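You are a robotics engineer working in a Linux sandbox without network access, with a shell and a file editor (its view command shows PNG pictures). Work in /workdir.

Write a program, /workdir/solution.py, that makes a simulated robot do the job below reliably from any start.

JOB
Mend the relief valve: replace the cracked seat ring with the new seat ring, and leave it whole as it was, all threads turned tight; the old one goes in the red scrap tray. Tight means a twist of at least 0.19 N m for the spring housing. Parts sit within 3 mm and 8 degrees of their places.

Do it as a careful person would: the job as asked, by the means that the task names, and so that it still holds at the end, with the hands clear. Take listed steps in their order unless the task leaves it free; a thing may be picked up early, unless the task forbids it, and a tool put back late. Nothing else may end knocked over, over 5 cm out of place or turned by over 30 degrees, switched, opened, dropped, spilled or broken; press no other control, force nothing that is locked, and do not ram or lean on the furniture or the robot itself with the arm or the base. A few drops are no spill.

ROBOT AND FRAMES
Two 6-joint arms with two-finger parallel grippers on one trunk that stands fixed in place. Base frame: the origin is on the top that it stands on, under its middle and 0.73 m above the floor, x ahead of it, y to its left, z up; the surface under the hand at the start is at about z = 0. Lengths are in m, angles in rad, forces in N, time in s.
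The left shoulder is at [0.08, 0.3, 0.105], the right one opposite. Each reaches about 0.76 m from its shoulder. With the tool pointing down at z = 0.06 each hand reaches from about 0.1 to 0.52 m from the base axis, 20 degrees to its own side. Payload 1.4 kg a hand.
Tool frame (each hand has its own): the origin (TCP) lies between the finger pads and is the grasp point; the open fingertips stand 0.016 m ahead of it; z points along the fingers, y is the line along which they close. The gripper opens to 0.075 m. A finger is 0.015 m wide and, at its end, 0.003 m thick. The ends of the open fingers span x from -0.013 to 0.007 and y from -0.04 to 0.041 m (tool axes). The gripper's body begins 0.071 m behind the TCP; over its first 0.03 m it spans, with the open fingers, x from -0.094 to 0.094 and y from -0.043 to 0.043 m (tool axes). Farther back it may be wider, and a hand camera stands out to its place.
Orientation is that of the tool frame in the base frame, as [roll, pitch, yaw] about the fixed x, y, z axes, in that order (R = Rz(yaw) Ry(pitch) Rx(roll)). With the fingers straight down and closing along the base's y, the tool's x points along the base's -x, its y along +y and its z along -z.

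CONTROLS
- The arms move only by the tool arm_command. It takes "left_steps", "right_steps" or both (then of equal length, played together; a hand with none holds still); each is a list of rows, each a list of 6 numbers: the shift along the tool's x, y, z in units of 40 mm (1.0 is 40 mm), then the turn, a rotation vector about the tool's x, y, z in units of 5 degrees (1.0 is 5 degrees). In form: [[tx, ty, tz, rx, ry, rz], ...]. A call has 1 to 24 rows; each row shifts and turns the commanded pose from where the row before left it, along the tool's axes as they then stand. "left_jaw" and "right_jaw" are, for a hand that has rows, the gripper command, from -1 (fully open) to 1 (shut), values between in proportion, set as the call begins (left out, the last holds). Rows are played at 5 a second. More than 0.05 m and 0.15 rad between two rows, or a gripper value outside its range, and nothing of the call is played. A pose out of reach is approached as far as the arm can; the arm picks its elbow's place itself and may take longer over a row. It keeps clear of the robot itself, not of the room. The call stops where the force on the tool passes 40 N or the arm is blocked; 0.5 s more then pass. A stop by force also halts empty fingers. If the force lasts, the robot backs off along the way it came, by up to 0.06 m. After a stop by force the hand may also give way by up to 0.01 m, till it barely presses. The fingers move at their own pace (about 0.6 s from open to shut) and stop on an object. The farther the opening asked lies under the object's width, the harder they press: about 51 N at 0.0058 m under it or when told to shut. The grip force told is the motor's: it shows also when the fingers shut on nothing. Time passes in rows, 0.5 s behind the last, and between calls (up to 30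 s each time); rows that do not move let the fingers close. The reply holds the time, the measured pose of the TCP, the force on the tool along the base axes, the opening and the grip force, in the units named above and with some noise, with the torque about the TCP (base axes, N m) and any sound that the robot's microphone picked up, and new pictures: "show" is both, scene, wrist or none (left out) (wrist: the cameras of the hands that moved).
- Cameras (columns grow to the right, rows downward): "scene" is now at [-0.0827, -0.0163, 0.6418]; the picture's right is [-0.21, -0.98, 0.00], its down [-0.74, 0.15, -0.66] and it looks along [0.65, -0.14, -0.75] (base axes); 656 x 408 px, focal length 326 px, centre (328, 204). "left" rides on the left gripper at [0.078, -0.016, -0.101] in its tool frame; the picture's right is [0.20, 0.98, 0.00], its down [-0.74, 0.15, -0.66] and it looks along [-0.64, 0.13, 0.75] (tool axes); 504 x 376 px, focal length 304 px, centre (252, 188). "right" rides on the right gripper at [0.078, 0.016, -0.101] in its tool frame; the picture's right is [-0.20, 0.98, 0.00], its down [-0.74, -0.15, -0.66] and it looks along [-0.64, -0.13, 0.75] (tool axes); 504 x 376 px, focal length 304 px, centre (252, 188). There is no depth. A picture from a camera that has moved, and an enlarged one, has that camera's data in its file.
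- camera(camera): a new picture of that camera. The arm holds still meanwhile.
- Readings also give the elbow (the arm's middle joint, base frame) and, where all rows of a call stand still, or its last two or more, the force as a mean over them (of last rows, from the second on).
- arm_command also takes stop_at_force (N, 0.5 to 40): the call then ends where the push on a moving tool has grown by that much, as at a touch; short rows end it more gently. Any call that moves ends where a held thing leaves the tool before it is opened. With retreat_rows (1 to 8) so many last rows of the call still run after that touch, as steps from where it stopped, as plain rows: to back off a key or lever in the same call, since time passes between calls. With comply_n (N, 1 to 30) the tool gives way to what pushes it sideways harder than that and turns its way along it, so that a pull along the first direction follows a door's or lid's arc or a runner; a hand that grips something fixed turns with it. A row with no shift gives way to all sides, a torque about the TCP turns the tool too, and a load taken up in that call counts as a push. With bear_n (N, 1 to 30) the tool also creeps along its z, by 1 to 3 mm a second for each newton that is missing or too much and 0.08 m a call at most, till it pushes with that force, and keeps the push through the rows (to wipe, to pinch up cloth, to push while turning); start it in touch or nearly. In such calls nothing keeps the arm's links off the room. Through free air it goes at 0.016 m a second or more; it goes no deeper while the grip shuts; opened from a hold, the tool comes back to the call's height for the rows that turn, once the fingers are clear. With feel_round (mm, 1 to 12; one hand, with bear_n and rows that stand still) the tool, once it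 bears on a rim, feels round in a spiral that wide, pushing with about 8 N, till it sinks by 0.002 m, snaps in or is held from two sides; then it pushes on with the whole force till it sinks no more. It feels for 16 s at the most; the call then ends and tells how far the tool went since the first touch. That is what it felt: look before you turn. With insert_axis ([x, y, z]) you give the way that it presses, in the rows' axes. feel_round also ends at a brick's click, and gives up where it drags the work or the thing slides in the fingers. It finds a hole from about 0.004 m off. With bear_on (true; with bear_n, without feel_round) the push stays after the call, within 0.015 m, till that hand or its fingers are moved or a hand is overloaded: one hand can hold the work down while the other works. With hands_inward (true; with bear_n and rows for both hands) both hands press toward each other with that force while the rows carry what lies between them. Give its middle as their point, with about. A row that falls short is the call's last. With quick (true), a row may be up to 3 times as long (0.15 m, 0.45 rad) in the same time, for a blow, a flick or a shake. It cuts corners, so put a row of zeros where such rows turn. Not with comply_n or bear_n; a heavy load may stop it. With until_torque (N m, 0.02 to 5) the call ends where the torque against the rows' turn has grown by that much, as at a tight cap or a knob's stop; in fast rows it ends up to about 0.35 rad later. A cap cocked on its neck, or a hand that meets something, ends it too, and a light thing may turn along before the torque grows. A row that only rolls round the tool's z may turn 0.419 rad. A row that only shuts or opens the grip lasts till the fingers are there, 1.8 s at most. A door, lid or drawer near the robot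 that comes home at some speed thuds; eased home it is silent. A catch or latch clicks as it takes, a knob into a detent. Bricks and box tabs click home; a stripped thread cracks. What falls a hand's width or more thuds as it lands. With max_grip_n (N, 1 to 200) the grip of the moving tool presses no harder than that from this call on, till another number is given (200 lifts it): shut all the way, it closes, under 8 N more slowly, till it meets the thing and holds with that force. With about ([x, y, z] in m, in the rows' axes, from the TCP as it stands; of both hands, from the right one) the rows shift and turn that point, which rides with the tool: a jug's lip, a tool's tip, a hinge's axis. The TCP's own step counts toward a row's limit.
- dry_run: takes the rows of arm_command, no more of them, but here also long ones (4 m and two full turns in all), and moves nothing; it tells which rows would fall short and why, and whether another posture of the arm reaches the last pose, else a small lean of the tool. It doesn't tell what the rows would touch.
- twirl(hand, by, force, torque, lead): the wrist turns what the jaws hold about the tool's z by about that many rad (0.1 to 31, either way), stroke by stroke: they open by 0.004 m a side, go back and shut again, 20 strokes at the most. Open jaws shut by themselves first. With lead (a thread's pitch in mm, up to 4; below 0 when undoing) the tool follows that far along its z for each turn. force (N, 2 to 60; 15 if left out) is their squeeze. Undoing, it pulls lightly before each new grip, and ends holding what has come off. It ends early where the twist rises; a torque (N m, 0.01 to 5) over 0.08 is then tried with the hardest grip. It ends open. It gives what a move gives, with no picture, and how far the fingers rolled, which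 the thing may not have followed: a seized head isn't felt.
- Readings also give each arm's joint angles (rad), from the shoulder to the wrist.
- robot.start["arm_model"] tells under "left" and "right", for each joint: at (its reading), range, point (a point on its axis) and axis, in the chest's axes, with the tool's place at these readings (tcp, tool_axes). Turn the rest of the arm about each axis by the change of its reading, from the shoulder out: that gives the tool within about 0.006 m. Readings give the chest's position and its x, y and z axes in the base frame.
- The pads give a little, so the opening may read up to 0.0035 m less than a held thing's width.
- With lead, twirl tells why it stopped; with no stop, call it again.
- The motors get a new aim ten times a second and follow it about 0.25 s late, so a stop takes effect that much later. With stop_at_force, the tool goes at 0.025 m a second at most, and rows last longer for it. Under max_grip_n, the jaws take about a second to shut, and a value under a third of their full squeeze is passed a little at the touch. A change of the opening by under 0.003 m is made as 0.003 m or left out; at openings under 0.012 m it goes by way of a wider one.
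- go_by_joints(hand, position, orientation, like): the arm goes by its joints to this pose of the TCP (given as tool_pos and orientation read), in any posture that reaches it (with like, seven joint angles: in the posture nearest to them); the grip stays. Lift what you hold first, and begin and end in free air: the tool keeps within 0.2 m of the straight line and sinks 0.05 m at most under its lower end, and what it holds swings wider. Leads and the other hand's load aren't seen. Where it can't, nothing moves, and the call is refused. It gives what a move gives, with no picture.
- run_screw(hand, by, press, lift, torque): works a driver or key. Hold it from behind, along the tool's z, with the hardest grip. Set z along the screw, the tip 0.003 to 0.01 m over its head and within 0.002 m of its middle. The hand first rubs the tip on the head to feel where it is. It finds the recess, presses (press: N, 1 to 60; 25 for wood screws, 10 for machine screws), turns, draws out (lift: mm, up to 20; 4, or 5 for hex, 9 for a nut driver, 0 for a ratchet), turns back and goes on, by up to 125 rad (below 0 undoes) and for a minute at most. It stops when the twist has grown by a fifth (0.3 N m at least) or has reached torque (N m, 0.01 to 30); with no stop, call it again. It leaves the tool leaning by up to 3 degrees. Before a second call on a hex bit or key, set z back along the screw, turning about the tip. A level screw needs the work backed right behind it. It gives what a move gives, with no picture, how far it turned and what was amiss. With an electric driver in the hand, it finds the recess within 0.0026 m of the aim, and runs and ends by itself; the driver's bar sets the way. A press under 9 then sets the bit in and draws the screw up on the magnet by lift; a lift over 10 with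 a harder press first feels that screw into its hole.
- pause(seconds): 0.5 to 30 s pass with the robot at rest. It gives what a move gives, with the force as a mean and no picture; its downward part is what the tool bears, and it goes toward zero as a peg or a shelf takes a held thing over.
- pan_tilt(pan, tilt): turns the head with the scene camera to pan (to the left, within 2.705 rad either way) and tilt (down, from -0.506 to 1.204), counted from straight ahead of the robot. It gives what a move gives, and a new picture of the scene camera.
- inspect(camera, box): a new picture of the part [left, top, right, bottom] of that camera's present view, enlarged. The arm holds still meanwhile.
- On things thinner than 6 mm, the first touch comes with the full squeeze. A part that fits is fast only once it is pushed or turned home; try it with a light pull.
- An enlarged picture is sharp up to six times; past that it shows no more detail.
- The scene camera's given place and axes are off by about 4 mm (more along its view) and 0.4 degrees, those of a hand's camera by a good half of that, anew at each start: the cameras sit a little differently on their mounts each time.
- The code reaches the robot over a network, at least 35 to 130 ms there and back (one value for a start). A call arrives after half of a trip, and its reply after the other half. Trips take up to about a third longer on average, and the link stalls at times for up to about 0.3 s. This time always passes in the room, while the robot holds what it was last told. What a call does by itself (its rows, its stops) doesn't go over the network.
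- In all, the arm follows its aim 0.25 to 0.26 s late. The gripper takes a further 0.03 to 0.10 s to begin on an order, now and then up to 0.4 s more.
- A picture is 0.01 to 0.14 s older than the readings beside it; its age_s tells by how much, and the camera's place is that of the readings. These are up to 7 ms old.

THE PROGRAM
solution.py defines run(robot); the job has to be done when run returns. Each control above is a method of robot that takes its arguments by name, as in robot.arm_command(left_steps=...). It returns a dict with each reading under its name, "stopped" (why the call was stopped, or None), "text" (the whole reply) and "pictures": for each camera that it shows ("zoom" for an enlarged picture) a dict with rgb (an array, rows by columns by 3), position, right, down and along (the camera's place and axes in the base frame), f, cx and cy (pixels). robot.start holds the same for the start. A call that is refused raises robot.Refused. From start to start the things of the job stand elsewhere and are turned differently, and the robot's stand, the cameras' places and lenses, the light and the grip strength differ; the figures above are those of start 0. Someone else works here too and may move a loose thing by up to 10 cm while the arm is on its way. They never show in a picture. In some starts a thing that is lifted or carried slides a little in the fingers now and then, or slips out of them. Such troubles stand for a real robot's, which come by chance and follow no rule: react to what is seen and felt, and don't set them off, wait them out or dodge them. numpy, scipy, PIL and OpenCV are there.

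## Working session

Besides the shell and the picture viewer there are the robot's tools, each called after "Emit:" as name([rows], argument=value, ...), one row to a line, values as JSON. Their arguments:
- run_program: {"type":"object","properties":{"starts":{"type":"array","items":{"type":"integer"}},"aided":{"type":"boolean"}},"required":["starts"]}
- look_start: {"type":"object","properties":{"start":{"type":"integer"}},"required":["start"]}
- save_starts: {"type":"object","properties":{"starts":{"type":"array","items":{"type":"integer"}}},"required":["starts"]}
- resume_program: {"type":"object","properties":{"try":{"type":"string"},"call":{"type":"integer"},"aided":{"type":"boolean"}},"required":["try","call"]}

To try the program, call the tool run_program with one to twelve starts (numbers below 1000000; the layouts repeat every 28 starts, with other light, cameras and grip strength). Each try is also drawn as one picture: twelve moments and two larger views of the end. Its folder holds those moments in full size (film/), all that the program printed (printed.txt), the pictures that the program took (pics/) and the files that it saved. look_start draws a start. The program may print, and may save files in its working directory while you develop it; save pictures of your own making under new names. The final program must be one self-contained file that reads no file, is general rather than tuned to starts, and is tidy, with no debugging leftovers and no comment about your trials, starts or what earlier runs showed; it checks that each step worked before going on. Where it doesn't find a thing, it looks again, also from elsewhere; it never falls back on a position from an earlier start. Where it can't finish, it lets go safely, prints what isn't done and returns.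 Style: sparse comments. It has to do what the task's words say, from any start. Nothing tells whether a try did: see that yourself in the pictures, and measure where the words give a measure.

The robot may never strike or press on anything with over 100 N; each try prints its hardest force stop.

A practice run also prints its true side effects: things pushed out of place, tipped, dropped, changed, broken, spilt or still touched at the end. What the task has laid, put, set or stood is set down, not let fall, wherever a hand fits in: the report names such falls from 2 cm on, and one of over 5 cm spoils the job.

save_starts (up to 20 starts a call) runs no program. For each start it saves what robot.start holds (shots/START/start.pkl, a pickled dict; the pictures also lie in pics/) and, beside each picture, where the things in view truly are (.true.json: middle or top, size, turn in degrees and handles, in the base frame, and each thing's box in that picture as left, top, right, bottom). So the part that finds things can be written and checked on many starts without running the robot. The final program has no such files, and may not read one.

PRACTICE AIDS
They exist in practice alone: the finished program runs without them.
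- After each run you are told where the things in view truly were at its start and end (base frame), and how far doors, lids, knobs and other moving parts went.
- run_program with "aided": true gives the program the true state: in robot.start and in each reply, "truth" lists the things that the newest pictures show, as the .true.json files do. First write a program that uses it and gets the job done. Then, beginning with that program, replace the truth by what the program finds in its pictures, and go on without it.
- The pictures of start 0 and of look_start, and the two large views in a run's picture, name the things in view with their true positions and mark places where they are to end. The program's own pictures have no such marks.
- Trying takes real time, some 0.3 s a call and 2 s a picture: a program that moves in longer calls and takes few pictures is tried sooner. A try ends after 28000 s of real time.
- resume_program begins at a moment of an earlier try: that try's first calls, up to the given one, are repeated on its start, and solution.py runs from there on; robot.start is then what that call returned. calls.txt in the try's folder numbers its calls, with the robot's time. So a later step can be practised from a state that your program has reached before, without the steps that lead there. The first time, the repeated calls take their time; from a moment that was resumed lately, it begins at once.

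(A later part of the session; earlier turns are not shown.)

```bash
cd /workdir && sed -n 1,400p job.py
```

```text
from vision import *

# z: its foot on the valve; at: the tool's point that goes on its axis, `hold` above its foot
Part = namedtuple("Part", "name shape z height at hold lean opening width play force weight")
CASE = Part("spring housing", HOUSING, THREAD_START, 0.093, (-0.002, 0, 0), 0.08, 0.45, 0.075, 0.044, 0.0025, 35, 3.0)
POPPET = Part("poppet and spring", STACK, SEAT_TOP, 0.063, (-0.002, 0, 0.0056), 0.0032, 0.6, 0.05, 0.027, 0.0012, 18, 1.0)
OLD = Part("cracked seat ring", OLD_RING, SEAT, 0.012, (0, 0, 0.012), 0.0078, 0.3, 0.042, 0.0241, 0.0018, 18, 0.0)
NEW = OLD._replace(name="new seat ring", shape=NEW_RING)
PITCH = 0.0015 / (2 * np.pi)
SNUG, TIGHT = 0.2, 0.4


class Slipped(Trouble):
    pass


def grasp(part, foot, heading, lean):
    return tool(foot + part.hold * UP, heading, lean, part.at)


def backed(T, by):
    return T @ frame([0, 0, -by])


def hand_spheres(hand, T, opening):
    half = opening / 2
    fingers = [[x, side * (half + y), z, r] for side in (-1, 1) for x, y, z, r in (
        (0, 0.0015, 0.011, 0.004), (-0.003, 0.004, 0, 0.008), (-0.009, 0.008, -0.022, 0.016), (-0.012, 0.013, -0.05, 0.026))]
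    spheres = np.array(fingers + [[0, 0, -0.105, 0.043], [-0.06, 0, -0.105, 0.036], [0, 0, -0.17, 0.045],
                                  [*hand.camera[:3, 3], 0.025]])
    return apply(T, spheres[:, :3]), spheres[:, 3]


class Repair:
    def __init__(self, robot):
        self.robot = robot
        self.hands = [Hand(robot, "left"), Hand(robot, "right")]
        self.fitted, self.parked, self.ring = [OLD, POPPET, CASE], None, None
        self.foot, self.thread = SHOULDER, 4.25 * 2 * np.pi

    # Seeing

    def scene(self, points=None):
        return take(self.robot, "scene", self.lens, points)

    def turn_head(self, pan, tilt):
        self.lens = View(self.robot.pan_tilt(pan=pan, tilt=tilt)["pictures"]["scene"])

    def at_valve(self, z):
        return self.valve[:3, 3] + z * UP

    @property
    def valve_top(self):
        return max([SEAT + 0.005] + [part.z + part.height for part in self.fitted])

    def find_valve(self):
        for self.gaze in ((0.1, 0.95), (0.5, 0.9), (-0.4, 0.9), (0.1, 0.6)):
            self.turn_head(*self.gaze)
            for spot in Bench(self.lens).housings(SHOULDER):
                spot = raised(spot, -SHOULDER)
                view = self.scene(around(spot, 0.095, 0, 0.13))
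                pose, support, _ = max((fit(view, CLOSED, nudged(spot, [0, 0, 0, 0, 0, yaw]), loose([0.006, 0.006, 0], 0, 0.25))
                                        for yaw in np.arange(4) * np.pi / 4), key=lambda found: found[1])
                if support > 0.7:
                    self.valve = pose
                    self.main, self.helper = sorted(self.hands, key=lambda hand: norm(hand.base - pose[:2, 3]))
                    return
        raise Trouble("the valve is not in sight")

    def cameras(self):
        """The head's camera, then the main hand's from several places, then the head's turned aside."""
        yield self.scene
        hand = self.main
        for swing in (0, -0.6, 0.6, -1.2):
            bearing = hand.bearing(self.at_valve(0)) - swing * np.sign(hand.base[1])
            goal = tool([*(hand.base + 0.23 * np.array([np.cos(bearing), np.sin(bearing)])), 0.17], bearing, 0.15)
            if self.room(hand, goal) > 0.01:
                self.travel(hand, goal, jaw=0.075)
                yield hand.look
        self.stand_by(hand)
        for pan in (-0.6, 0.6):
            self.turn_head(self.gaze[0] + pan, 1.1)
            yield self.scene

    def find(self, part, cameras):
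        """Where the part stands on the table, or None."""
        for camera in cameras:
            bench = Bench(camera())
            spots = bench.housings(0) if part is CASE else bench.rings(bench.pale if part is NEW else bench.brown, bench.mat)
            for spot in spots:
                view = camera(around(spot, 0.035, 0, part.height))
                pose, support, _ = fit(view, part.shape, spot, loose([0.004, 0.004, 0.001]))
                if support > 0.62:
                    return frame(pose[:3, 3] * [1, 1, 0])

    def survey(self, lying=None):
        """Maps how far each place is from things on the table, leaving out one that is to be picked up."""
        self.turn_head(*self.gaze)
        bench = Bench(self.lens)
        free = bench.flat(bench.mat, 0) > 0.5
        if lying is not None:
            for spot in (lying, bench.view.hit(bench.view.project(lying + 0.012 * UP), 0)):
                free |= norm(Bench.PLACES - spot[:2], axis=-1) < 0.018
        free &= (np.abs((Bench.PLACES - self.valve[:2, 3]) @ self.valve[:2, :2]) > [0.045, 0.06]).any(-1)
        free = cv2.morphologyEx(free.astype(np.uint8), cv2.MORPH_CLOSE, np.ones((3, 3)))
        sheets = cv2.morphologyEx((bench.flat(bench.pale, 0) > 0.5).astype(np.uint8), cv2.MORPH_OPEN, np.ones((14, 14)))
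        ahead = Bench.PLACES[..., 0] > self.valve[0, 3] + 0.05
        self.gaps = [(distance_transform_edt(free) * Bench.CELL, 0.04),
                     (distance_transform_edt(~(ahead & (sheets > 0))) * Bench.CELL, 0.2)]

    def blockers(self):
        standing = [shape_blocker(part.shape, frame(self.at_valve(part.z))) for part in self.fitted]
        return standing + [shape_blocker(hand.part.shape, hand.carried) for hand in self.hands if hand.part]

    def sight_boss(self, hand, top=0.085):
        view = hand.look(around(self.valve, 0.05, 0.01, top))
        hand.sight(view, BOSS, self.valve, self.blockers())
        return view

    def see_held(self, hand, shift=0.002, tilt=0.04):
        """Finds how the part lies between the fingers, also if it has slid or swung."""
        pose, part, axes = hand.carried, hand.part, np.kron(np.eye(2), hand.pose[:3, :3])
        view = hand.look(around(pose, 0.03, -0.02, part.height + 0.005))
        seen, support, _ = fit(view, part.shape, pose, axes * [shift, 0.0005, shift, 0.008, tilt, 0.008], hand.fingers())
        if support < 0.7:
            slid, better, _ = fit(view, part.shape, raised(pose, -0.008), axes * [0.005, 0.001, 0.007, 0.01, 0.15, 0.01], hand.fingers())
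            if better > support + 0.12:
                seen, support = slid, better
        if support > 0.5:
            hand.held = inv(hand.pose) @ seen
        print("held", hand.held[:3, 3] * 1000, "axis", hand.held[:3, 2], "op %.1f" % (hand.opening * 1000))  #D
        return support > 0.5

    # Planning and moving

    def room(self, hand, T, opening=0.075, skip=()):
        """Least distance between the hand at a pose and anything else."""
        centres, radii = hand_spheres(hand, T, opening)
        cells = np.clip((centres[:, :2] - Bench.CORNER) / Bench.CELL, 0, np.array(Bench.PLACES.shape[:2]) - 1).astype(int)
        columns = [(gap[cells[:, 0], cells[:, 1]], top) for gap, top in self.gaps]
        posts = [(other.base, 0.075, 0.3) for other in self.hands] + [(np.zeros(2), 0.05, 0.6)]
        if "valve" not in skip:
            posts.append((self.valve[:2, 3], 0.024, self.valve_top))
        if self.parked is not None and CASE.name not in skip:
            posts.append((self.parked[:2, 3], 0.024, CASE.height))
        columns += [(np.maximum(norm(centres[:, :2] - at, axis=1) - radius, 0), top) for at, radius, top in posts]
        other = self.hands[hand is self.hands[0]]
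        beside, sizes = hand_spheres(other, other.pose, other.opening)
        return min(*((np.hypot(gap, np.maximum(centres[:, 2] - top, 0)) - radii).min() for gap, top in columns),
                   (norm(centres[:, None] - beside, axis=-1) - sizes - radii[:, None]).min() - 0.02)

    def choose(self, hand, point, lean, poses, leans=(0,), turn=0.0, **room):
        """The best heading and lean for a set of poses at a point, and their merit."""
        best = (-np.inf,)
        for change in leans:
            for swing in np.linspace(-1.6, 1.6, 17):
                heading = hand.bearing(point) + swing
                cost = 0.25 * abs(swing - turn) + abs(change)
                if 3 - cost < best[0]:
                    continue
                merit = min(min(hand.solve(T)[1] / 0.05, self.room(hand, T, **room) / 0.008, 3) for T in poses(heading, lean + change))
                best = max(best, (merit - cost, merit, heading, lean + change))
        print("choose", point, "swing %.2f lean %.2f merit %.1f" % (best[2] - hand.bearing(point), best[3], best[1]))  #D
        return best[2], best[3], best[1]

    def free_spot(self, hand, lean, poses):
        """A place and heading to set a part down, out of the way of the valve, the arms and the new ring."""
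        places = Bench.PLACES[::5, ::5].reshape(-1, 2)
        gap = np.minimum(self.gaps[0][0][::5, ::5].ravel(), 0.07)
        centre = self.valve[:2, 3]
        keep_off = [(centre + 0.13 * (other.base - centre) / norm(other.base - centre), 0.085) for other in self.hands]
        for at, distance in keep_off + [(centre, 0.14)] + ([] if self.ring is None else [(self.ring[:2, 3], 0.12)]):
            gap = np.minimum(gap, norm(places - at, axis=1) - distance + 0.07)
        reach = norm(places - hand.base, axis=1)
        score = gap - 0.1 * norm(places - centre, axis=1) - np.abs(reach - np.clip(reach, 0.27, 0.42))
        best = (-np.inf,)
        for _ in range(6):
            i = score.argmax()
            spot = np.r_[places[i], 0]
            heading, _, merit = self.choose(hand, spot, lean, lambda h, l: poses(spot, h, l))
            best = max(best, (score[i] + 0.015 * merit, heading, *spot))
            score = np.where(norm(places - places[i], axis=1) < 0.04, -np.inf, score)
        return np.array(best[2:]), best[1]

    def check(self, hand):
        """Looks into a stop or a change of the grip; tells whether the last move ran to its end."""
        stopped = hand.reply["stopped"]
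        if stopped and not (hand.part and "left the tool" in stopped):
            raise Trouble(f"the {hand.name} arm was stopped: {stopped}")
        if hand.part and (stopped or not hand.holds()):
            hand.jaws(0, hand.part.force)
            if hand.opening < hand.part.width - 0.006:
                raise Slipped(f"the {hand.part.name} slipped out of the fingers")
            self.see_held(hand)
        return not stopped

    def go(self, hand, *goals, **options):
        for goal in goals:
            for _ in range(3):
                hand.move(goal, **options)
                if self.check(hand):
                    break

    def clear_height(self, hand):
        return max(self.valve_top, 0.11) + 0.03 + (max(hand.part.hold - 0.005, 0) if hand.part else 0)

    def travel(self, hand, goal, **options):
        height = self.clear_height(hand)
        high = [hand.reachable(raised(T, height - T[2, 3])) for T in (hand.pose, goal) if T[2, 3] < height - 0.01]
        self.go(hand, *high, goal, **options)

    def stand_by(self, hand, lean=0.45):
        outward = np.sign(hand.base[1])
        bearing = outward * max(outward * hand.bearing(self.at_valve(0)) + 0.95, 0)
        place = [*(hand.base + 0.3 * np.array([np.cos(bearing), np.sin(bearing)])), self.clear_height(hand)]
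        self.travel(hand, tool(place, bearing, lean))

    def prepare(self):
        self.find_valve()
        for hand in self.hands:
            if not hand.find_fingers():
                self.stand_by(hand, 0.2)
                hand.find_fingers()
            self.stand_by(hand)
        self.survey()
        self.ring = self.find(NEW, [self.scene])
        self.calibrate(self.helper, (0.0, 0.4))
        self.stand_by(self.helper)
        self.calibrate(self.main, (-0.7, 0.7, 0.0))
        self.plan_strokes()

    def calibrate(self, hand, turns):
        def poses(heading, lean):
            return [tool(self.at_valve(0.02), heading, lean, (-0.05, 0, 0.19))]
        seen = 0
        for turn in (*turns, -0.4, 1.0):
            heading, lean, _ = self.choose(hand, self.at_valve(0), 0.35, poses, (0, -0.2, 0.2, 0.35), turn)
            self.travel(hand, poses(heading, lean)[0])
            seen += hand.sight(hand.look(around(self.valve, 0.085, 0, 0.1)), CLOSED, self.valve)
            if seen == len(turns):
                return
        if not seen:
            raise Trouble(f"the {hand.name} camera does not find the valve")

    # Taking and letting go

    def grip(self, hand, part, pose):
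        hand.rest()
        hand.jaws(0, part.force)
        hand.part, hand.held = part, inv(hand.pose) @ pose
        hand.held[1, 3] = 0

    def lift(self, hand, height=0.012):
        """Lifts the gripped part a little; if it does not come along as it was taken, it is let go where it lay."""
        if hand.holds():
            self.see_held(hand, 0.001, 0.03)
            start, taken, lay = hand.pose, hand.held, hand.carried
            hand.load = hand.part.weight
            if not hand.move(raised(start, height), step=0.003) or not hand.holds():
                hand.jaws(0, hand.part.force)
            self.see_held(hand)
            risen, slid = hand.carried[2, 3] - lay[2, 3], twist(taken, hand.held)
            print("lift", "risen %.1f" % (risen * 1000), "slid", slid * 1000, "op %.1f" % (hand.opening * 1000))  #D
            if hand.holds() and risen > 0.005 and norm(slid[:3]) < 0.003 + 0.1 * hand.part.hold and norm(slid[3:]) < 0.15:
                return True
            if hand.opening > 0.015:
                hand.move(raised(hand.pose, -risen if hand.holds() else start[2, 3] - hand.pose[2, 3]), step=0.003)
        self.release(hand)
        return False

    def release(self, hand, back=0.045):
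        opening, hand.part, hand.load = hand.part.opening, None, 0.0
        hand.rest()
        hand.jaws(opening)
        if back:
            self.go(hand, backed(hand.pose, back), step=0.012)

    def touch_down(self, hand, goal):
        """Lowers the hand from just over the goal till what it holds is borne."""
        for depth in (0.007, 0.013):
            self.go(hand, raised(goal, -depth), step=0.004)
            if hand.pose[2, 3] > goal[2, 3] - depth + 0.0035:
                break

    def pick_up(self, hand, part):
        pose = None if part is POPPET else self.find(part, self.cameras())
        if pose is None:
            raise Trouble(f"the {part.name} is lost")
        self.stand_by(hand)
        self.survey(pose[:3, 3])
        if part is CASE:
            self.parked = pose

        def poses(heading, lean):
            T = grasp(part, pose[:3, 3], heading, lean)
            return [backed(T, 0.07), backed(T, 0.028), T, raised(T, 0.05 + part.hold)]
        lean, leans = (self.lean, (0,)) if part is CASE else (part.lean, (0, 0.15, -0.15, 0.3))
        heading, lean, _ = self.choose(hand, pose[:3, 3], lean, poses, leans, opening=part.opening, skip=[part.name])
        self.travel(hand, poses(heading, lean)[0], jaw=part.opening)
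        for stage, doubt in enumerate((0.004, 0.002, 0.0015)):
            view = hand.look(around(pose, 0.025 + 3 * doubt, 0, part.height))
            pose, support, _ = fit(view, part.shape, pose, loose([doubt, doubt, 0.0015]), hand.fingers())
            if support < 0.5:
                self.go(hand, backed(hand.pose, 0.02 * stage))
                return False
            if stage < 2:
                self.go(hand, poses(heading, lean)[stage + 1], step=0.01)
        hand.inch(part.at, pose[:3, 3] + part.hold * UP, 0.0006 + 0.01 * part.hold)
        self.grip(hand, part, pose)
        return self.lift(hand)

    def take_from_valve(self, hand, part):
        foot = self.at_valve(part.z)

        def poses(heading, lean):
            T = grasp(part, foot, heading, lean)
            return [T, raised(T, 0.035), backed(T, 0.05)]
        self.survey()
        heading, lean, _ = self.choose(hand, foot, part.lean, poses, (0, 0.15, -0.15), opening=0.05, skip=["valve"])
        goal, _, before = poses(heading, lean)
        self.travel(hand, before, jaw=0.05)
        for stop in (raised(goal, 0.004), goal):
            self.sight_boss(hand)
            self.go(hand, stop)
        hand.inch(part.at, foot + part.hold * UP, 0.0006)
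        self.grip(hand, part, frame(foot))
        if hand.opening < 0.018:
            self.fitted.remove(part)
        self.sight_boss(hand)
        hand.held = inv(hand.pose) @ frame(foot)
        return self.lift(hand)

    def fetch(self, hand, part):
        for _ in range(6):
            if part not in self.fitted:
                if self.pick_up(hand, part):
                    self.parked = None if part is CASE else self.parked
                    return
                self.stand_by(hand)
            elif self.unscrew(hand) if part is CASE else self.take_from_valve(hand, part):
                self.fitted.remove(part)
                return
        raise Trouble(f"the {part.name} cannot be got hold of")

    def may_be_on_valve(self, part):
        if part is CASE:
            place, self.foot = frame(self.at_valve(part.z)), part.z
            return fit(self.scene(around(place, 0.04, 0, part.height)), HOUSING, place, loose(0.003, 0.04))[1] > 0.6
        return part is POPPET or self.find(part, [self.scene]) is None

    def transfer(self, hand, part, put):
        """Puts a part where it belongs; if it is lost on the way, it is sought and taken again."""
        for _ in range(4):
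            if hand.part is not part:
                self.fetch(hand, part)
            try:
                return put(hand)
            except Slipped as slip:
                print(slip)
                if hand.part:
                    self.release(hand, back=0)
                self.stand_by(hand)
                if part is OLD and self.ring_in_tray():
                    return
                if self.may_be_on_valve(part):
                    self.fitted.append(part)
        raise Trouble(f"the {part.name} keeps slipping")

    # The spring housing

    def on_housing(self, foot, heading):
        return grasp(CASE, self.at_valve(foot), heading, self.lean)

    def plan_strokes(self):
        """Finds the lean and the range of headings over which the main hand can turn the housing."""
        hand = self.main

        def poses(heading, lean):
            return [grasp(CASE, self.at_valve(z), heading, lean) for z in (SHOULDER, 0.15)]
        self.middle, self.lean, _ = self.choose(hand, self.at_valve(0), CASE.lean, poses, (0, 0.1, 0.2), skip=["valve"])
        self.sweep = []
        for way in (-1, 1):
            heading, q = self.middle, None
            for _ in range(32):
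                T = self.on_housing(THREAD_START, heading + way * 0.05)
                q, margin = hand.solve(T, q)
                if margin < 0.09 or self.room(hand, T, skip=["valve"]) < 0.01:
                    break
                heading += way * 0.05
            self.sweep.append(heading)

    def swing(self, hand, heading, rise=0.0, turn=0.13, **options):
        """Swings the hand round the valve's axis; tells whether it got there."""
        shares = np.linspace(0, 1, int(abs(heading - self.heading) / turn) + 2)[1:]
        goals = [self.on_housing(self.foot + rise * s, self.heading + (heading - self.heading) * s) for s in shares]
        done = hand.move(*goals, turn=1.0, **options)
        if not done and "torque" not in hand.reply["stopped"]:
            raise Trouble(f"the {hand.name} arm was stopped: {hand.reply['stopped']}")
        axis = hand.pose[:3, 1]
        self.heading = self.middle + (np.arctan2(-axis[0], axis[1]) - self.middle + np.pi) % (2 * np.pi) - np.pi
```

```bash
cd /workdir && sed -n 400,800p job.py; cat harness.py; cat brief.sh
```

```text
        self.heading = self.middle + (np.arctan2(-axis[0], axis[1]) - self.middle + np.pi) % (2 * np.pi) - np.pi
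        return done

    def take_hold(self, hand, heading):
        hand.jaws(CASE.opening)
        self.swing(hand, heading)
        hand.settle(self.on_housing(self.foot, heading), 0.002)

    def stroke(self, hand, start, end, force, **options):
        """One turn of the housing along its thread; tells whether it ran to its end."""
        self.take_hold(hand, start)
        hand.jaws(0, force)
        if abs(hand.opening - CASE.width) > 0.004:
            raise Trouble("the fingers miss the spring housing")
        before = self.foot
        done = self.swing(hand, end, np.clip(before + PITCH * (end - start), SHOULDER, THREAD_START) - before, **options)
        self.foot = np.clip(before + PITCH * (self.heading - start), SHOULDER, THREAD_START)
        print("stroke %.2f -> %.2f (%.2f)" % (start, self.heading, end), "Mz", hand.reply[hand.name + "_moment"][2], "op %.1f" % (hand.opening * 1000))  #D
        return done

    def reach_housing(self, hand):
        self.heading = self.middle
        goal = self.on_housing(self.foot, self.middle)
        self.travel(hand, backed(goal, 0.05), jaw=CASE.opening)
        hand.sight(hand.look(around(self.valve, 0.08, 0, 0.14)), BODY.topped(HOUSING, self.foot), self.valve)
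        self.go(hand, goal)

    def unscrew(self, hand):
        low, high = self.sweep
        self.reach_housing(hand)
        while self.thread > 0.1:
            self.stroke(hand, low, min(high, low + self.thread), CASE.force)
            self.thread -= min(high - low, self.thread)
        self.take_hold(hand, self.middle)
        self.grip(hand, CASE, frame(self.at_valve(self.foot)))
        if self.lift(hand):
            return True
        self.thread = high - low
        return False

    def upright(self, hand, foot):
        """The tool pose that stands the held part on a point, at the present heading."""
        axes = hand.carried[:3, :3]
        return frame(foot, rot(np.cross(axes[:, 2], UP)) @ axes) @ inv(hand.held)

    def set_down(self, hand):
        """Stands the held part on a free place of the table, and tells where."""
        part = hand.part

        def poses(spot, heading, lean):
            return [grasp(part, spot + z * UP, heading, lean) for z in (0, 0.13)]
        lean = np.arccos(-hand.held[2, 2])
        spot, heading = self.free_spot(hand, lean, poses)
        self.travel(hand, grasp(part, spot + 0.03 * UP, heading, lean))
        self.see_held(hand)
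        self.go(hand, self.upright(hand, spot + 0.008 * UP), step=0.008)
        self.touch_down(hand, self.upright(hand, spot))
        place = frame(hand.carried[:3, 3] * [1, 1, 0])
        self.release(hand)
        return place

    def park_housing(self, hand):
        for foot in (0.085, 0.115, 0.15):
            self.go(hand, self.upright(hand, self.at_valve(foot)), step=0.008)
        self.see_held(hand)
        if hand.carried[2, 3] < 0.146:
            self.go(hand, hand.reachable(self.upright(hand, self.at_valve(0.152))), step=0.008)
        place = self.set_down(hand)
        self.parked, support, _ = fit(hand.look(around(place, 0.04, 0, 0.1)), HOUSING, place, loose(0.003), hand.fingers())
        if support < 0.55:
            raise Slipped("the spring housing does not stand where it was set down")
        self.stand_by(hand)

    def watch_housing(self, pose):
        """Where the helper's camera sees the housing, measured from the valve in the same picture."""
        watcher = self.helper
        view = watcher.look(np.vstack([around(self.valve, 0.06, 0, 0.06), around(pose, 0.03, 0, 0.07)]))
        watcher.sight(view, BOSS, self.valve, [*self.blockers(), shape_blocker(HOUSING, pose)])
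        seen, support, _ = fit(view, HOUSING, pose, loose([0.002, 0.002, 0.004], 0.015), self.main.fingers() + watcher.fingers())
        print("housing at", (seen[:3, 3] - self.at_valve(0)) * 1000, seen[:2, 2] * 1000)  #D
        return seen if support > 0.55 else pose

    def lower_housing(self, hand, foot, within):
        """Brings the housing's foot to a height, and centres it there."""
        self.go(hand, self.upright(hand, self.at_valve(foot)), step=0.005)
        for _ in range(4):
            hand.held = inv(hand.pose) @ self.watch_housing(hand.carried)
            at, miss = hand.held[:3, 3], hand.carried[:3, 3] - self.at_valve(foot)
            if norm(miss[:2]) < within or miss[2] > 0.004:
                break
            hand.inch(at, self.at_valve(foot), 0.0006)
            self.check(hand)

    def put_housing_on(self, hand):
        watcher = self.helper

        def poses(heading, lean):
            return [tool(self.at_valve(0.08), heading, lean, (-0.1, 0, 0.11))]
        self.go(hand, hand.reachable(raised(hand.pose, self.clear_height(hand) - hand.pose[2, 3])))
        self.see_held(hand)
        above = self.on_housing(0.16, self.middle)
        self.go(hand, hand.reachable(raised(above, max(0.16 - apply(above, hand.held[:3, 3])[2], 0))))
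        self.see_held(hand)
        heading, lean, _ = self.choose(watcher, self.at_valve(0), 0.4, poses, (0, 0.15, -0.15))
        self.travel(watcher, poses(heading, lean)[0], jaw=0.075)
        hand.held = inv(hand.pose) @ self.watch_housing(hand.carried)
        for _ in range(3):
            for foot, within in ((0.143, 0.0015), (0.115, 0.002), (0.088, 0.0015), (0.067, 0.001)):
                self.lower_housing(hand, foot, within)
            self.touch_down(hand, self.upright(hand, self.at_valve(THREAD_START + 0.002)))
            if self.watch_housing(hand.carried)[2, 3] < THREAD_START + 0.003:
                self.release(hand, back=0)
                self.fitted.append(CASE)
                self.heading, self.foot = self.middle, THREAD_START
                self.stand_by(watcher)
                return
        raise Trouble("the spring housing does not go onto its thread")

    def screw_on(self):
        hand, (low, high) = self.main, self.sweep
        for _ in range(int(6 * 2 * np.pi / (high - low)) + 2):
            if self.stroke(hand, high, low, 15, until_torque=SNUG):
                continue
            if not self.stroke(hand, self.middle + 0.3, self.middle - 0.3, 45, turn=0.02, until_torque=TIGHT):
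                break
        else:
            raise Trouble("the spring housing does not come tight")
        hand.jaws(CASE.opening)
        self.go(hand, backed(hand.pose, 0.06))
        view = hand.look(around(self.valve, 0.08, 0, 0.14))
        hand.sight(view, BODY.topped(HOUSING, SHOULDER), self.valve)
        self.stand_by(hand)
        view = self.scene(around(self.valve, 0.095, 0, 0.15))
        body = fit(view, BODY, self.valve, loose(0.001))[0]
        seen, support, _ = fit(view, HOUSING, raised(body, SHOULDER + 0.002), loose([0, 0, 0.003]))
        print("final foot %.1f" % ((seen[2, 3] - body[2, 3]) * 1000))  #D
        if support > 0.6 and seen[2, 3] - body[2, 3] > SHOULDER + 0.003:
            raise Trouble("the spring housing has stuck before it was home")

    # The inner parts

    def hold_poppet(self, hand):
        start = hand.pose
        self.go(hand, raised(start, 0.03), step=0.008)
        if not hand.holds():
            hand.move(raised(start, -0.01), step=0.006)
            raise Slipped("the poppet has slid back onto its seat")
        self.stand_by(hand, POPPET.lean)

    def ring_in_tray(self):
        bench = Bench(self.scene())
        tray = bench.tray()
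        for spot in bench.rings(~bench.red, bench.red, 0.004):
            if tray is not None and (np.abs(apply(inv(tray), spot[:3, 3]))[:2] < [0.06, 0.045]).all():
                return True
        return False

    def find_tray(self):
        for pan in (0, -0.6, 0.6):
            self.turn_head(self.gaze[0] + pan, self.gaze[1])
            tray = Bench(self.lens).tray()
            if tray is not None:
                self.turn_head(*self.gaze)
                return tray[:3, 3]
        raise Trouble("the red scrap tray is not in sight")

    def scrap(self, hand):
        def poses(heading, lean):
            return [grasp(OLD, self.tray + z * UP, heading, lean) for z in (0.047, 0.072)]
        for _ in range(3):
            heading, lean, _ = self.choose(hand, self.tray, OLD.lean, poses, (0, 0.15, 0.3), opening=OLD.opening)
            self.travel(hand, poses(heading, lean)[1])
            seen = Bench(hand.look()).tray()
            if seen is not None and norm(seen[:3, 3] - self.tray) < 0.02:
                break
            self.stand_by(hand)
            self.tray = self.find_tray()
        else:
            self.travel(hand, poses(heading, lean)[1])
        goal = grasp(OLD, self.tray + 0.004 * UP, heading, lean)
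        self.go(hand, raised(goal, 0.012))
        self.touch_down(hand, goal)
        self.release(hand, back=0)
        self.stand_by(hand)
        if not self.ring_in_tray() and self.find(OLD, [self.scene]) is not None:
            self.tray = self.find_tray()
            raise Slipped("the cracked seat ring lies beside the tray")
        print("in tray", self.ring_in_tray())  #D

    def seat(self, hand):
        """Sets the held part on the valve's axis, and sees that it stays there."""
        part, gap = hand.part, 0.0085
        foot, lean = self.at_valve(min(part.z, self.valve_top)), np.arccos(-hand.held[2, 2])

        def poses(heading, lean):
            return [grasp(part, foot + z * UP, heading, lean) for z in (0.03, 0.005)]
        heading, lean, _ = self.choose(hand, foot, lean, poses, opening=0.05, skip=["valve"])
        self.travel(hand, poses(heading, lean)[0])
        self.see_held(hand)
        self.sight_boss(hand)
        for _ in range(4):
            self.go(hand, self.upright(hand, foot + gap * UP), step=0.006)
            for _ in range(4):
                self.sight_boss(hand)
                self.see_held(hand, 0.001, 0.02)
                at = hand.held[:3, 3]
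                slope = hand.point_slopes(at)[:, 1]
                target = foot + gap * slope / slope[2]
                print("miss", (hand.carried[:3, 3] - target) * 1000)  #D
                if norm((hand.carried[:3, 3] - target)[:2]) < 0.0008:
                    break
                hand.inch(at, target, 0.0005)
                self.check(hand)
            hand.sink(at, hand.carried[2, 3] - foot[2] + 0.005)
            self.check(hand)
            self.sight_boss(hand)
            self.see_held(hand, 0.001, 0.02)
            print("seated", (hand.carried[:3, 3] - foot) * 1000)  #D
            if hand.carried[2, 3] - foot[2] < 0.002:
                break
        else:
            raise Trouble(f"the {part.name} does not go into its place")
        self.release(hand)
        view = hand.look(around(self.valve, 0.05, 0.01, part.z + part.height))
        hand.sight(view, BOSS, self.valve, [*self.blockers(), shape_blocker(part.shape, frame(foot))])
        seen, support, _ = fit(view, part.shape, frame(foot), loose(0.002, 0.05), hand.fingers())
        miss = twist(frame(foot), seen)
        print("left", miss * 1000)  #D
        if support < 0.45 or norm(miss[:3]) > 0.003 or norm(miss[3:]) > 0.14:
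            raise Slipped(f"the {part.name} does not sit right")
        self.fitted.append(part)
        self.stand_by(hand)

    # The job

    def remove_housing(self):
        self.transfer(self.main, CASE, self.park_housing)

    def remove_poppet(self):
        self.transfer(self.helper, POPPET, self.hold_poppet)

    def scrap_old_ring(self):
        self.tray = self.find_tray()
        self.transfer(self.main, OLD, self.scrap)

    def fit_new_ring(self):
        self.transfer(self.main, NEW, self.seat)

    def fit_poppet(self):
        self.transfer(self.helper, POPPET, self.seat)

    def fit_housing(self):
        self.transfer(self.main, CASE, self.put_housing_on)

    def give_up(self):
        """Sets down what the hands hold, and takes them clear."""
        for hand in (self.main, self.helper):
            with suppress(Trouble, self.robot.Refused):
                if hand.part is POPPET:
                    self.seat(hand)
                elif hand.part:
                    self.set_down(hand)
            with suppress(Trouble, self.robot.Refused):
                hand.part, hand.load = None, 0.0
                hand.rest()
                hand.jaws(0.075)
                self.stand_by(hand)


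STEPS = ((Repair.prepare, "find the valve"),
         (Repair.remove_housing, "take the spring housing off"),
         (Repair.remove_poppet, "lift the poppet and spring out"),
         (Repair.scrap_old_ring, "put the cracked seat ring in the scrap tray"),
         (Repair.fit_new_ring, "fit the new seat ring"),
         (Repair.fit_poppet, "put the poppet and spring back"),
         (Repair.fit_housing, "put the spring housing back"),
         (Repair.screw_on, "turn the spring housing tight"))


def run(robot):
    repair = Repair(robot)
    for done, (step, _) in enumerate(STEPS):
        try:
            step(repair)
        except (Trouble, robot.Refused) as trouble:
            if done:
                repair.give_up()
            print(f"Stopped: {trouble}. Not done: {'; '.join(text for _, text in STEPS[done:])}.")
            return
    print("The relief valve is mended.")
import sys,pickle,os,time,json,traceback,builtins
import numpy as np,cv2
import motion,vision,job
from vd import draw
np.set_printoptions(precision=2,suppress=True,linewidth=170)
class Proxy:
    def __init__(s,robot,start=None):
        s._r=robot;s.n=0;s.start=start or robot.start;s.Refused=robot.Refused;s.t=0;s.truth={}
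    def __getattr__(s,k):
        f=getattr(s._r,k)
        def g(**kw):
            r=f(**kw);s.n+=1;s.t=r.get('time',s.t);s.last=r
            for t in r.get('truth',[]) or []: s.truth[t['name']]=t
            if r.get('stopped'): log('  STOP',k,r['stopped'])
            for l in r['text'].split('\n'):
                if 'sound' in l.lower() or 'heard' in l.lower(): log('  SOUND',l[:200])
            return r
        return g
R=None;LOG=None;MOT=[]
def log(*a):
    LOG.write('[%d %.0f] '%(R.n,R.t)+' '.join(str(x) for x in a)+'\n');LOG.flush()
def instrument():
    fit0=vision.fit;cnt=[0]
    def fit(view,shape,pose,spread,blockers=()):
        out=fit0(view,shape,pose,spread,blockers)
        who=sys._getframe(1).f_code.co_name
        if who=='sight': who=sys._getframe(2).f_code.co_name+'.s'
        d=motion.twist(pose,out[0])*1e3;cnt[0]+=1
        log('  fit%03d'%cnt[0],who,'sup %.2f'%out[1],d.round(1))
        try: cv2.imwrite('ov/%03d.jpg'%cnt[0],draw(view,[(shape,out[0],blockers)],2,'%d %s %.2f'%(cnt[0],who,out[1])))
        except Exception as e: log('draw',e)
        pickle.dump(([(view.pose,view.f,view.centre)],pose,spread,out[0],R.n),open('ov/%03d.pkl'%cnt[0],'wb'))
        return out
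    vision.fit=job.fit=fit
    play0=motion.Arm.play
    def play(s,rows,jaw=None,**o):
        q0=s.q.copy()
        ok=play0(s,rows,jaw,**o)
        r=s.reply;h=s.name;f=sys._getframe(1);kind=f.f_code.co_name
        if kind=='send': f=sys._getframe(2);kind=f.f_code.co_name
        qa=s.q.copy()
        for _ in range(4):
            T,Jm=s.chain(qa);qa=qa+np.linalg.solve(Jm,motion.twist(T,s.aim))
        MOT.append(dict(h=h,n=R.n,q0=q0,aims=[qa],q=s.q.copy(),free=(None if kind=='jaws' else kind=='follow'),op=s.opening,grip=r[h+'_grip_force'],F=r[h+'_ft_force'],M=r[h+'_moment'],pose=s.pose,want=f.f_locals.get('q',s.q) if kind=='follow' else s.q))
        return ok
    motion.Arm.play=play
    job.print=log;vision.print=log
def save(J,name):
    for o in (J,*J.hands): o.robot=None
    pickle.dump((J,R.n),open('cp_%s.pkl'%name,'wb'))
    for o in (J,*J.hands): o.robot=R
def main(robot,resume=None,until=None,extra=None):
    global R,LOG
    os.makedirs('ov',exist_ok=True);LOG=open('log.txt','w');R=Proxy(robot);instrument()
    steps=[f.__name__ for f,_ in job.STEPS]
    if resume:
        d,name=resume;J,R.n=pickle.load(open('/workdir/runs/%s/cp_%s.pkl'%(d,name),'rb'))
        P={p.name:p for p in (job.CASE,job.POPPET,job.OLD,job.NEW)};J.fitted=[P[p.name] for p in J.fitted]
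        for h in J.hands: h.part=h.part and P[h.part.name]
        for o in (J,*J.hands): o.robot=R
        steps=steps[steps.index(name)+1:] if name in steps else []
    else: J=job.Repair(R)
    try:
        for st in steps:
            if until=='': break
            log('==',st);getattr(J,st)();save(J,st)
            if st==until: break
        if extra: extra(J,R,log)
    except Exception: log(traceback.format_exc());print(traceback.format_exc()[-600:])
    for h in J.hands: log(h.name,'offsets',h.offsets*1e3,'shift',h.shift*1e3)
    log('end');pickle.dump(MOT,open('mot.pkl','wb'))
#!/bin/bash
# brief.sh run from-step [to-step]
for d in runs/$1*; do echo "## $d"; sed -n "/== ${2:-prepare}/,/== ${3:-zzz}/p" $d/log.txt | grep -av '^  File\|^    \|offsets\|\.s sup 0\.[789]\|] held\|Traceback\|^$\|see_held sup 0\.[789]\|watch_housing sup 0\.[89]\|merit 3.0\|] stroke.*Mz -\?0\.[01]' | cut -c1-140; done
```

```bash
cd /workdir && cat t_right.py; echo ------; cat t_ly.py; ls runs | tail -8; cat vd.py; cat ov.py
```

```text
import pickle,numpy as np,time
from job import *
np.set_printoptions(precision=2,suppress=True,linewidth=200)
J,_=pickle.load(open('runs/034_start2/cp_fit_poppet.pkl','rb'));J.parked=None
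print(J.main.limits.T)
def tumbled(centre,yaw,rise,gap=0):
    R=rot(yaw*UP)@rot([0,np.pi/2-rise,0])
    return frame([*(centre[:2]-0.046*R[:2,2]),gap+0.0222*np.cos(rise)],R)
def merit(hand,Ts):
    q=None;m=3
    for T in Ts:
        q,mg=hand.solve(T,q)
        low=(lambda c,r:(c[:,2]-r).min())(*hand_spheres(hand,T,0.075))
        m=min(m,mg/0.05,low/0.002)
        if m<0: break
    return m
for c in (np.array([0.2,0.04]),np.array([0.18,-0.1]),np.array([0.3,-0.15])):
  for hand in J.hands:
    print(c,hand.name,'radial %.2f'%norm(c-hand.base))
    for rel in np.radians(np.arange(-180,180,30)):
        yaw=hand.bearing(c)+rel;out=[]
        for flip in (0,1):
            for slant in (0.8,0.6,0.4,0.0):
                G=inv(tumbled(c,0,0))@tool([*(c+[0.028,0]),0.0222],np.pi*(1-flip),slant*(1-2*flip),(-0.002,0,0))
                m0=merit(hand,[tumbled(c,yaw,0)@G,backed(tumbled(c,yaw,0)@G,0.06)])
                if m0<0.5: continue
                ms=[(merit(hand,[tumbled(c,yaw+d*s,s*np.pi/2,0.012)@G for s in np.linspace(0,1,7)]+[tumbled(c,yaw+d,np.pi/2)@G]),d) for d in np.radians(np.arange(-150,180,30))]
                ok=[int(round(np.degrees(d))) for m,d in ms if m>1]
                out.append('%s%.1f:%s'%('F' if flip else 'n',slant,min(ok,key=abs) if ok else '-'))
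        print('  top dir rel %4d'%round(np.degrees(rel)),' '.join(out))
------
from vd import *
from job import *
def tumbled(band,yaw,rise,gap=0):
    R=rot(yaw*UP)@rot([0,np.pi/2-rise,0])
    return frame([*(band[:2]-0.0415*R[:2,2]),gap+0.0218*np.cos(rise)],R)
ims=[]
for wide,zoom in (('278_scene','279_zoom'),('288_scene','289_zoom'),('281_right','281_right')):
    b=Bench(loadv('runs/034_start2/pics/%s.png'%wide));v=loadv('runs/034_start2/pics/%s.png'%zoom)
    for spot in b.labels():
        t=time.time()
        out=[fit(v,TOPPLED,tumbled(spot[:3,3],yaw,0),loose([0.007,0.007,0.001],0,0.2)) for yaw in np.arange(12)*np.pi/6]
        best=max(out,key=lambda o:o[1])
        print(wide,spot[:3,3]*1e3,np.array([o[1] for o in out]),apply(best[0],[0,0,0.047])*1e3,time.time()-t)
        if best[1]>0.5: ims.append(cv2.resize(draw(v,[(TOPPLED,best[0])]),(900,600)))
v=loadv('runs/034_start6/pics/'+sorted(f for f in __import__('os').listdir('runs/034_start6/pics') if f.endswith('right.png'))[0])
im=cv2.resize(v.rgb.astype(np.uint8)[:,:,::-1],None,fx=1.6,fy=1.6)
J,_=pickle.load(open('runs/034_start6/cp_prepare.pkl','rb'));h=J.hands[1]
T=v.pose@inv(h.camera)
uv=np.stack(np.mgrid[0:504:4,0:376:4],-1).reshape(-1,2);xy=(uv-v.centre)/v.f;P=apply(v.pose,np.c_[xy,np.ones(len(xy))]*0.3)
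for p in uv[convex_blocker(apply(T,PALM))(P,v.eye)]: cv2.circle(im,tuple((p*1.6).astype(int)),1,(255,0,255))
ims.append(cv2.resize(im,(900,600)))
grid(ims,2,'tmp/m.png')
030_start2
030_start5
031_start5
032_start5
033_start5
034_start0
034_start2
034_start6
import json,pickle,glob,time
from vision import *
import vision
from plot import grid
from PIL import Image
np.set_printoptions(precision=2,suppress=True,linewidth=170)
def loadv(f):
    d=json.load(open(f.replace('.png','.json')));d['rgb']=np.array(Image.open(f).convert('RGB'));return View(d)
def draw(v,items,s=2,txt='',crop=None):
    im=cv2.resize(v.rgb.astype(np.uint8)[:,:,::-1],None,fx=s,fy=s,interpolation=cv2.INTER_CUBIC)
    for k,it in enumerate(items):
        o=Outline(v,*it)
        for p in o.pixels: cv2.circle(im,tuple(np.rint(((p+0.5)*s-0.5)*16).astype(int)),12,[(255,0,255),(255,255,0),(0,255,0)][k%3],-1,cv2.LINE_AA,4)
    if crop is not None: im=im[crop[1]*s:crop[3]*s,crop[0]*s:crop[2]*s].copy()
    cv2.putText(im,txt,(3,14),0,.5,(0,255,255));return im
import sys,glob,cv2,numpy as np
from plot import grid
def cell(f,w=500,h=380):
    im=cv2.imread(f);s=min(w/im.shape[1],h/im.shape[0]);im=cv2.resize(im,None,fx=s,fy=s,interpolation=cv2.INTER_AREA)
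    o=np.zeros((h,w,3),np.uint8);o[:im.shape[0],:im.shape[1]]=im[:h,:w];cv2.putText(o,f.split('/')[1]+' '+f.split('/')[-1],(3,h-6),0,.45,(0,255,255));return o
fs=[]
for a in sys.argv[1:]:
    if ':' in a:
        d,ns=a.split(':');d=glob.glob('runs/'+d+'*')[0] if not glob.glob('runs/'+d) else 'runs/'+d
        for n in ns.split(','):
            lo,*hi=map(int,n.split('-'));fs+=[f for k in range(lo,(hi or [lo])[0]+1) for f in glob.glob('%s/ov/%03d.jpg'%(d,k))]
    else: fs.append(a)
c=2 if len(fs)<=4 else 3 if len(fs)<=9 else 4
grid([cell(f,*{2:(900,680),3:(640,480),4:(480,365)}[c]) for f in fs],c,'tmp/m.png')
```

```bash
cd /workdir && ./brief.sh 034_start2 fit_housing | tail -60; tail -30 runs/034_start2/calls.txt | cut -c1-200
```

```text
## runs/034_start2
[219 322] == fit_housing
[224 326]   fit062 find sup 0.96 [-9.  -7.  -1.2  0.   0.   0. ]
[229 335]   fit063 pick_up sup 0.94 [-0.3  1.9  1.4  0.   0.   0. ]
[231 337]   fit064 pick_up sup 0.94 [-1.8  0.2 -0.5  0.   0.   0. ]
[233 338]   fit065 pick_up sup 0.80 [-0.3  0.6 -0.3  0.   0.   0. ]
[239 344] lift risen 9.7 slid [-0.14 -0.04 -0.08  1.72 -3.8  -0.47] op 44.9
[240 346]   STOP arm_command stopped in row 5 (right hand): the held thing left the tool; the commanded pose is now the measured one
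[241 348] the spring housing slipped out of the fingers
[245 354]   fit068 may_be_on_valve sup 0.17 [ -2.5   4.4  -2.3 -58.9 -31.2  -0.2]
[247 354]   fit069 find sup 0.14 [-5.6 -9.6 -0.2  0.   0.   0. ]
[257 365]   fit070 find sup 0.13 [-6.  -9.6 -0.1  0.   0.   0. ]
[260 367]   fit071 find sup 0.17 [ -1.7 -12.4   0.1   0.    0.    0. ]
motion.Trouble: the spring housing is lost
[260 367] end
231 336.6 s inspect
232 338.0 s arm_command
233 338.0 s inspect
234 338.9 s arm_command
235 339.7 s arm_command
236 342.3 s arm_command
237 342.3 s inspect
238 343.9 s arm_command
239 343.9 s inspect
240 345.8 s arm_command
241 347.5 s arm_command
242 348.3 s arm_command
243 349.7 s arm_command
244 353.9 s arm_command
245 353.9 s inspect
246 354.2 s camera
247 354.3 s inspect
248 357.3 s arm_command
249 357.4 s camera
250 359.5 s arm_command
251 359.5 s camera
252 361.4 s arm_command
253 361.5 s camera
254 363.2 s arm_command
255 364.6 s pan_tilt
256 364.7 s camera
257 364.9 s inspect
258 366.9 s pan_tilt
259 367.0 s camera
260 367.2 s inspect
```

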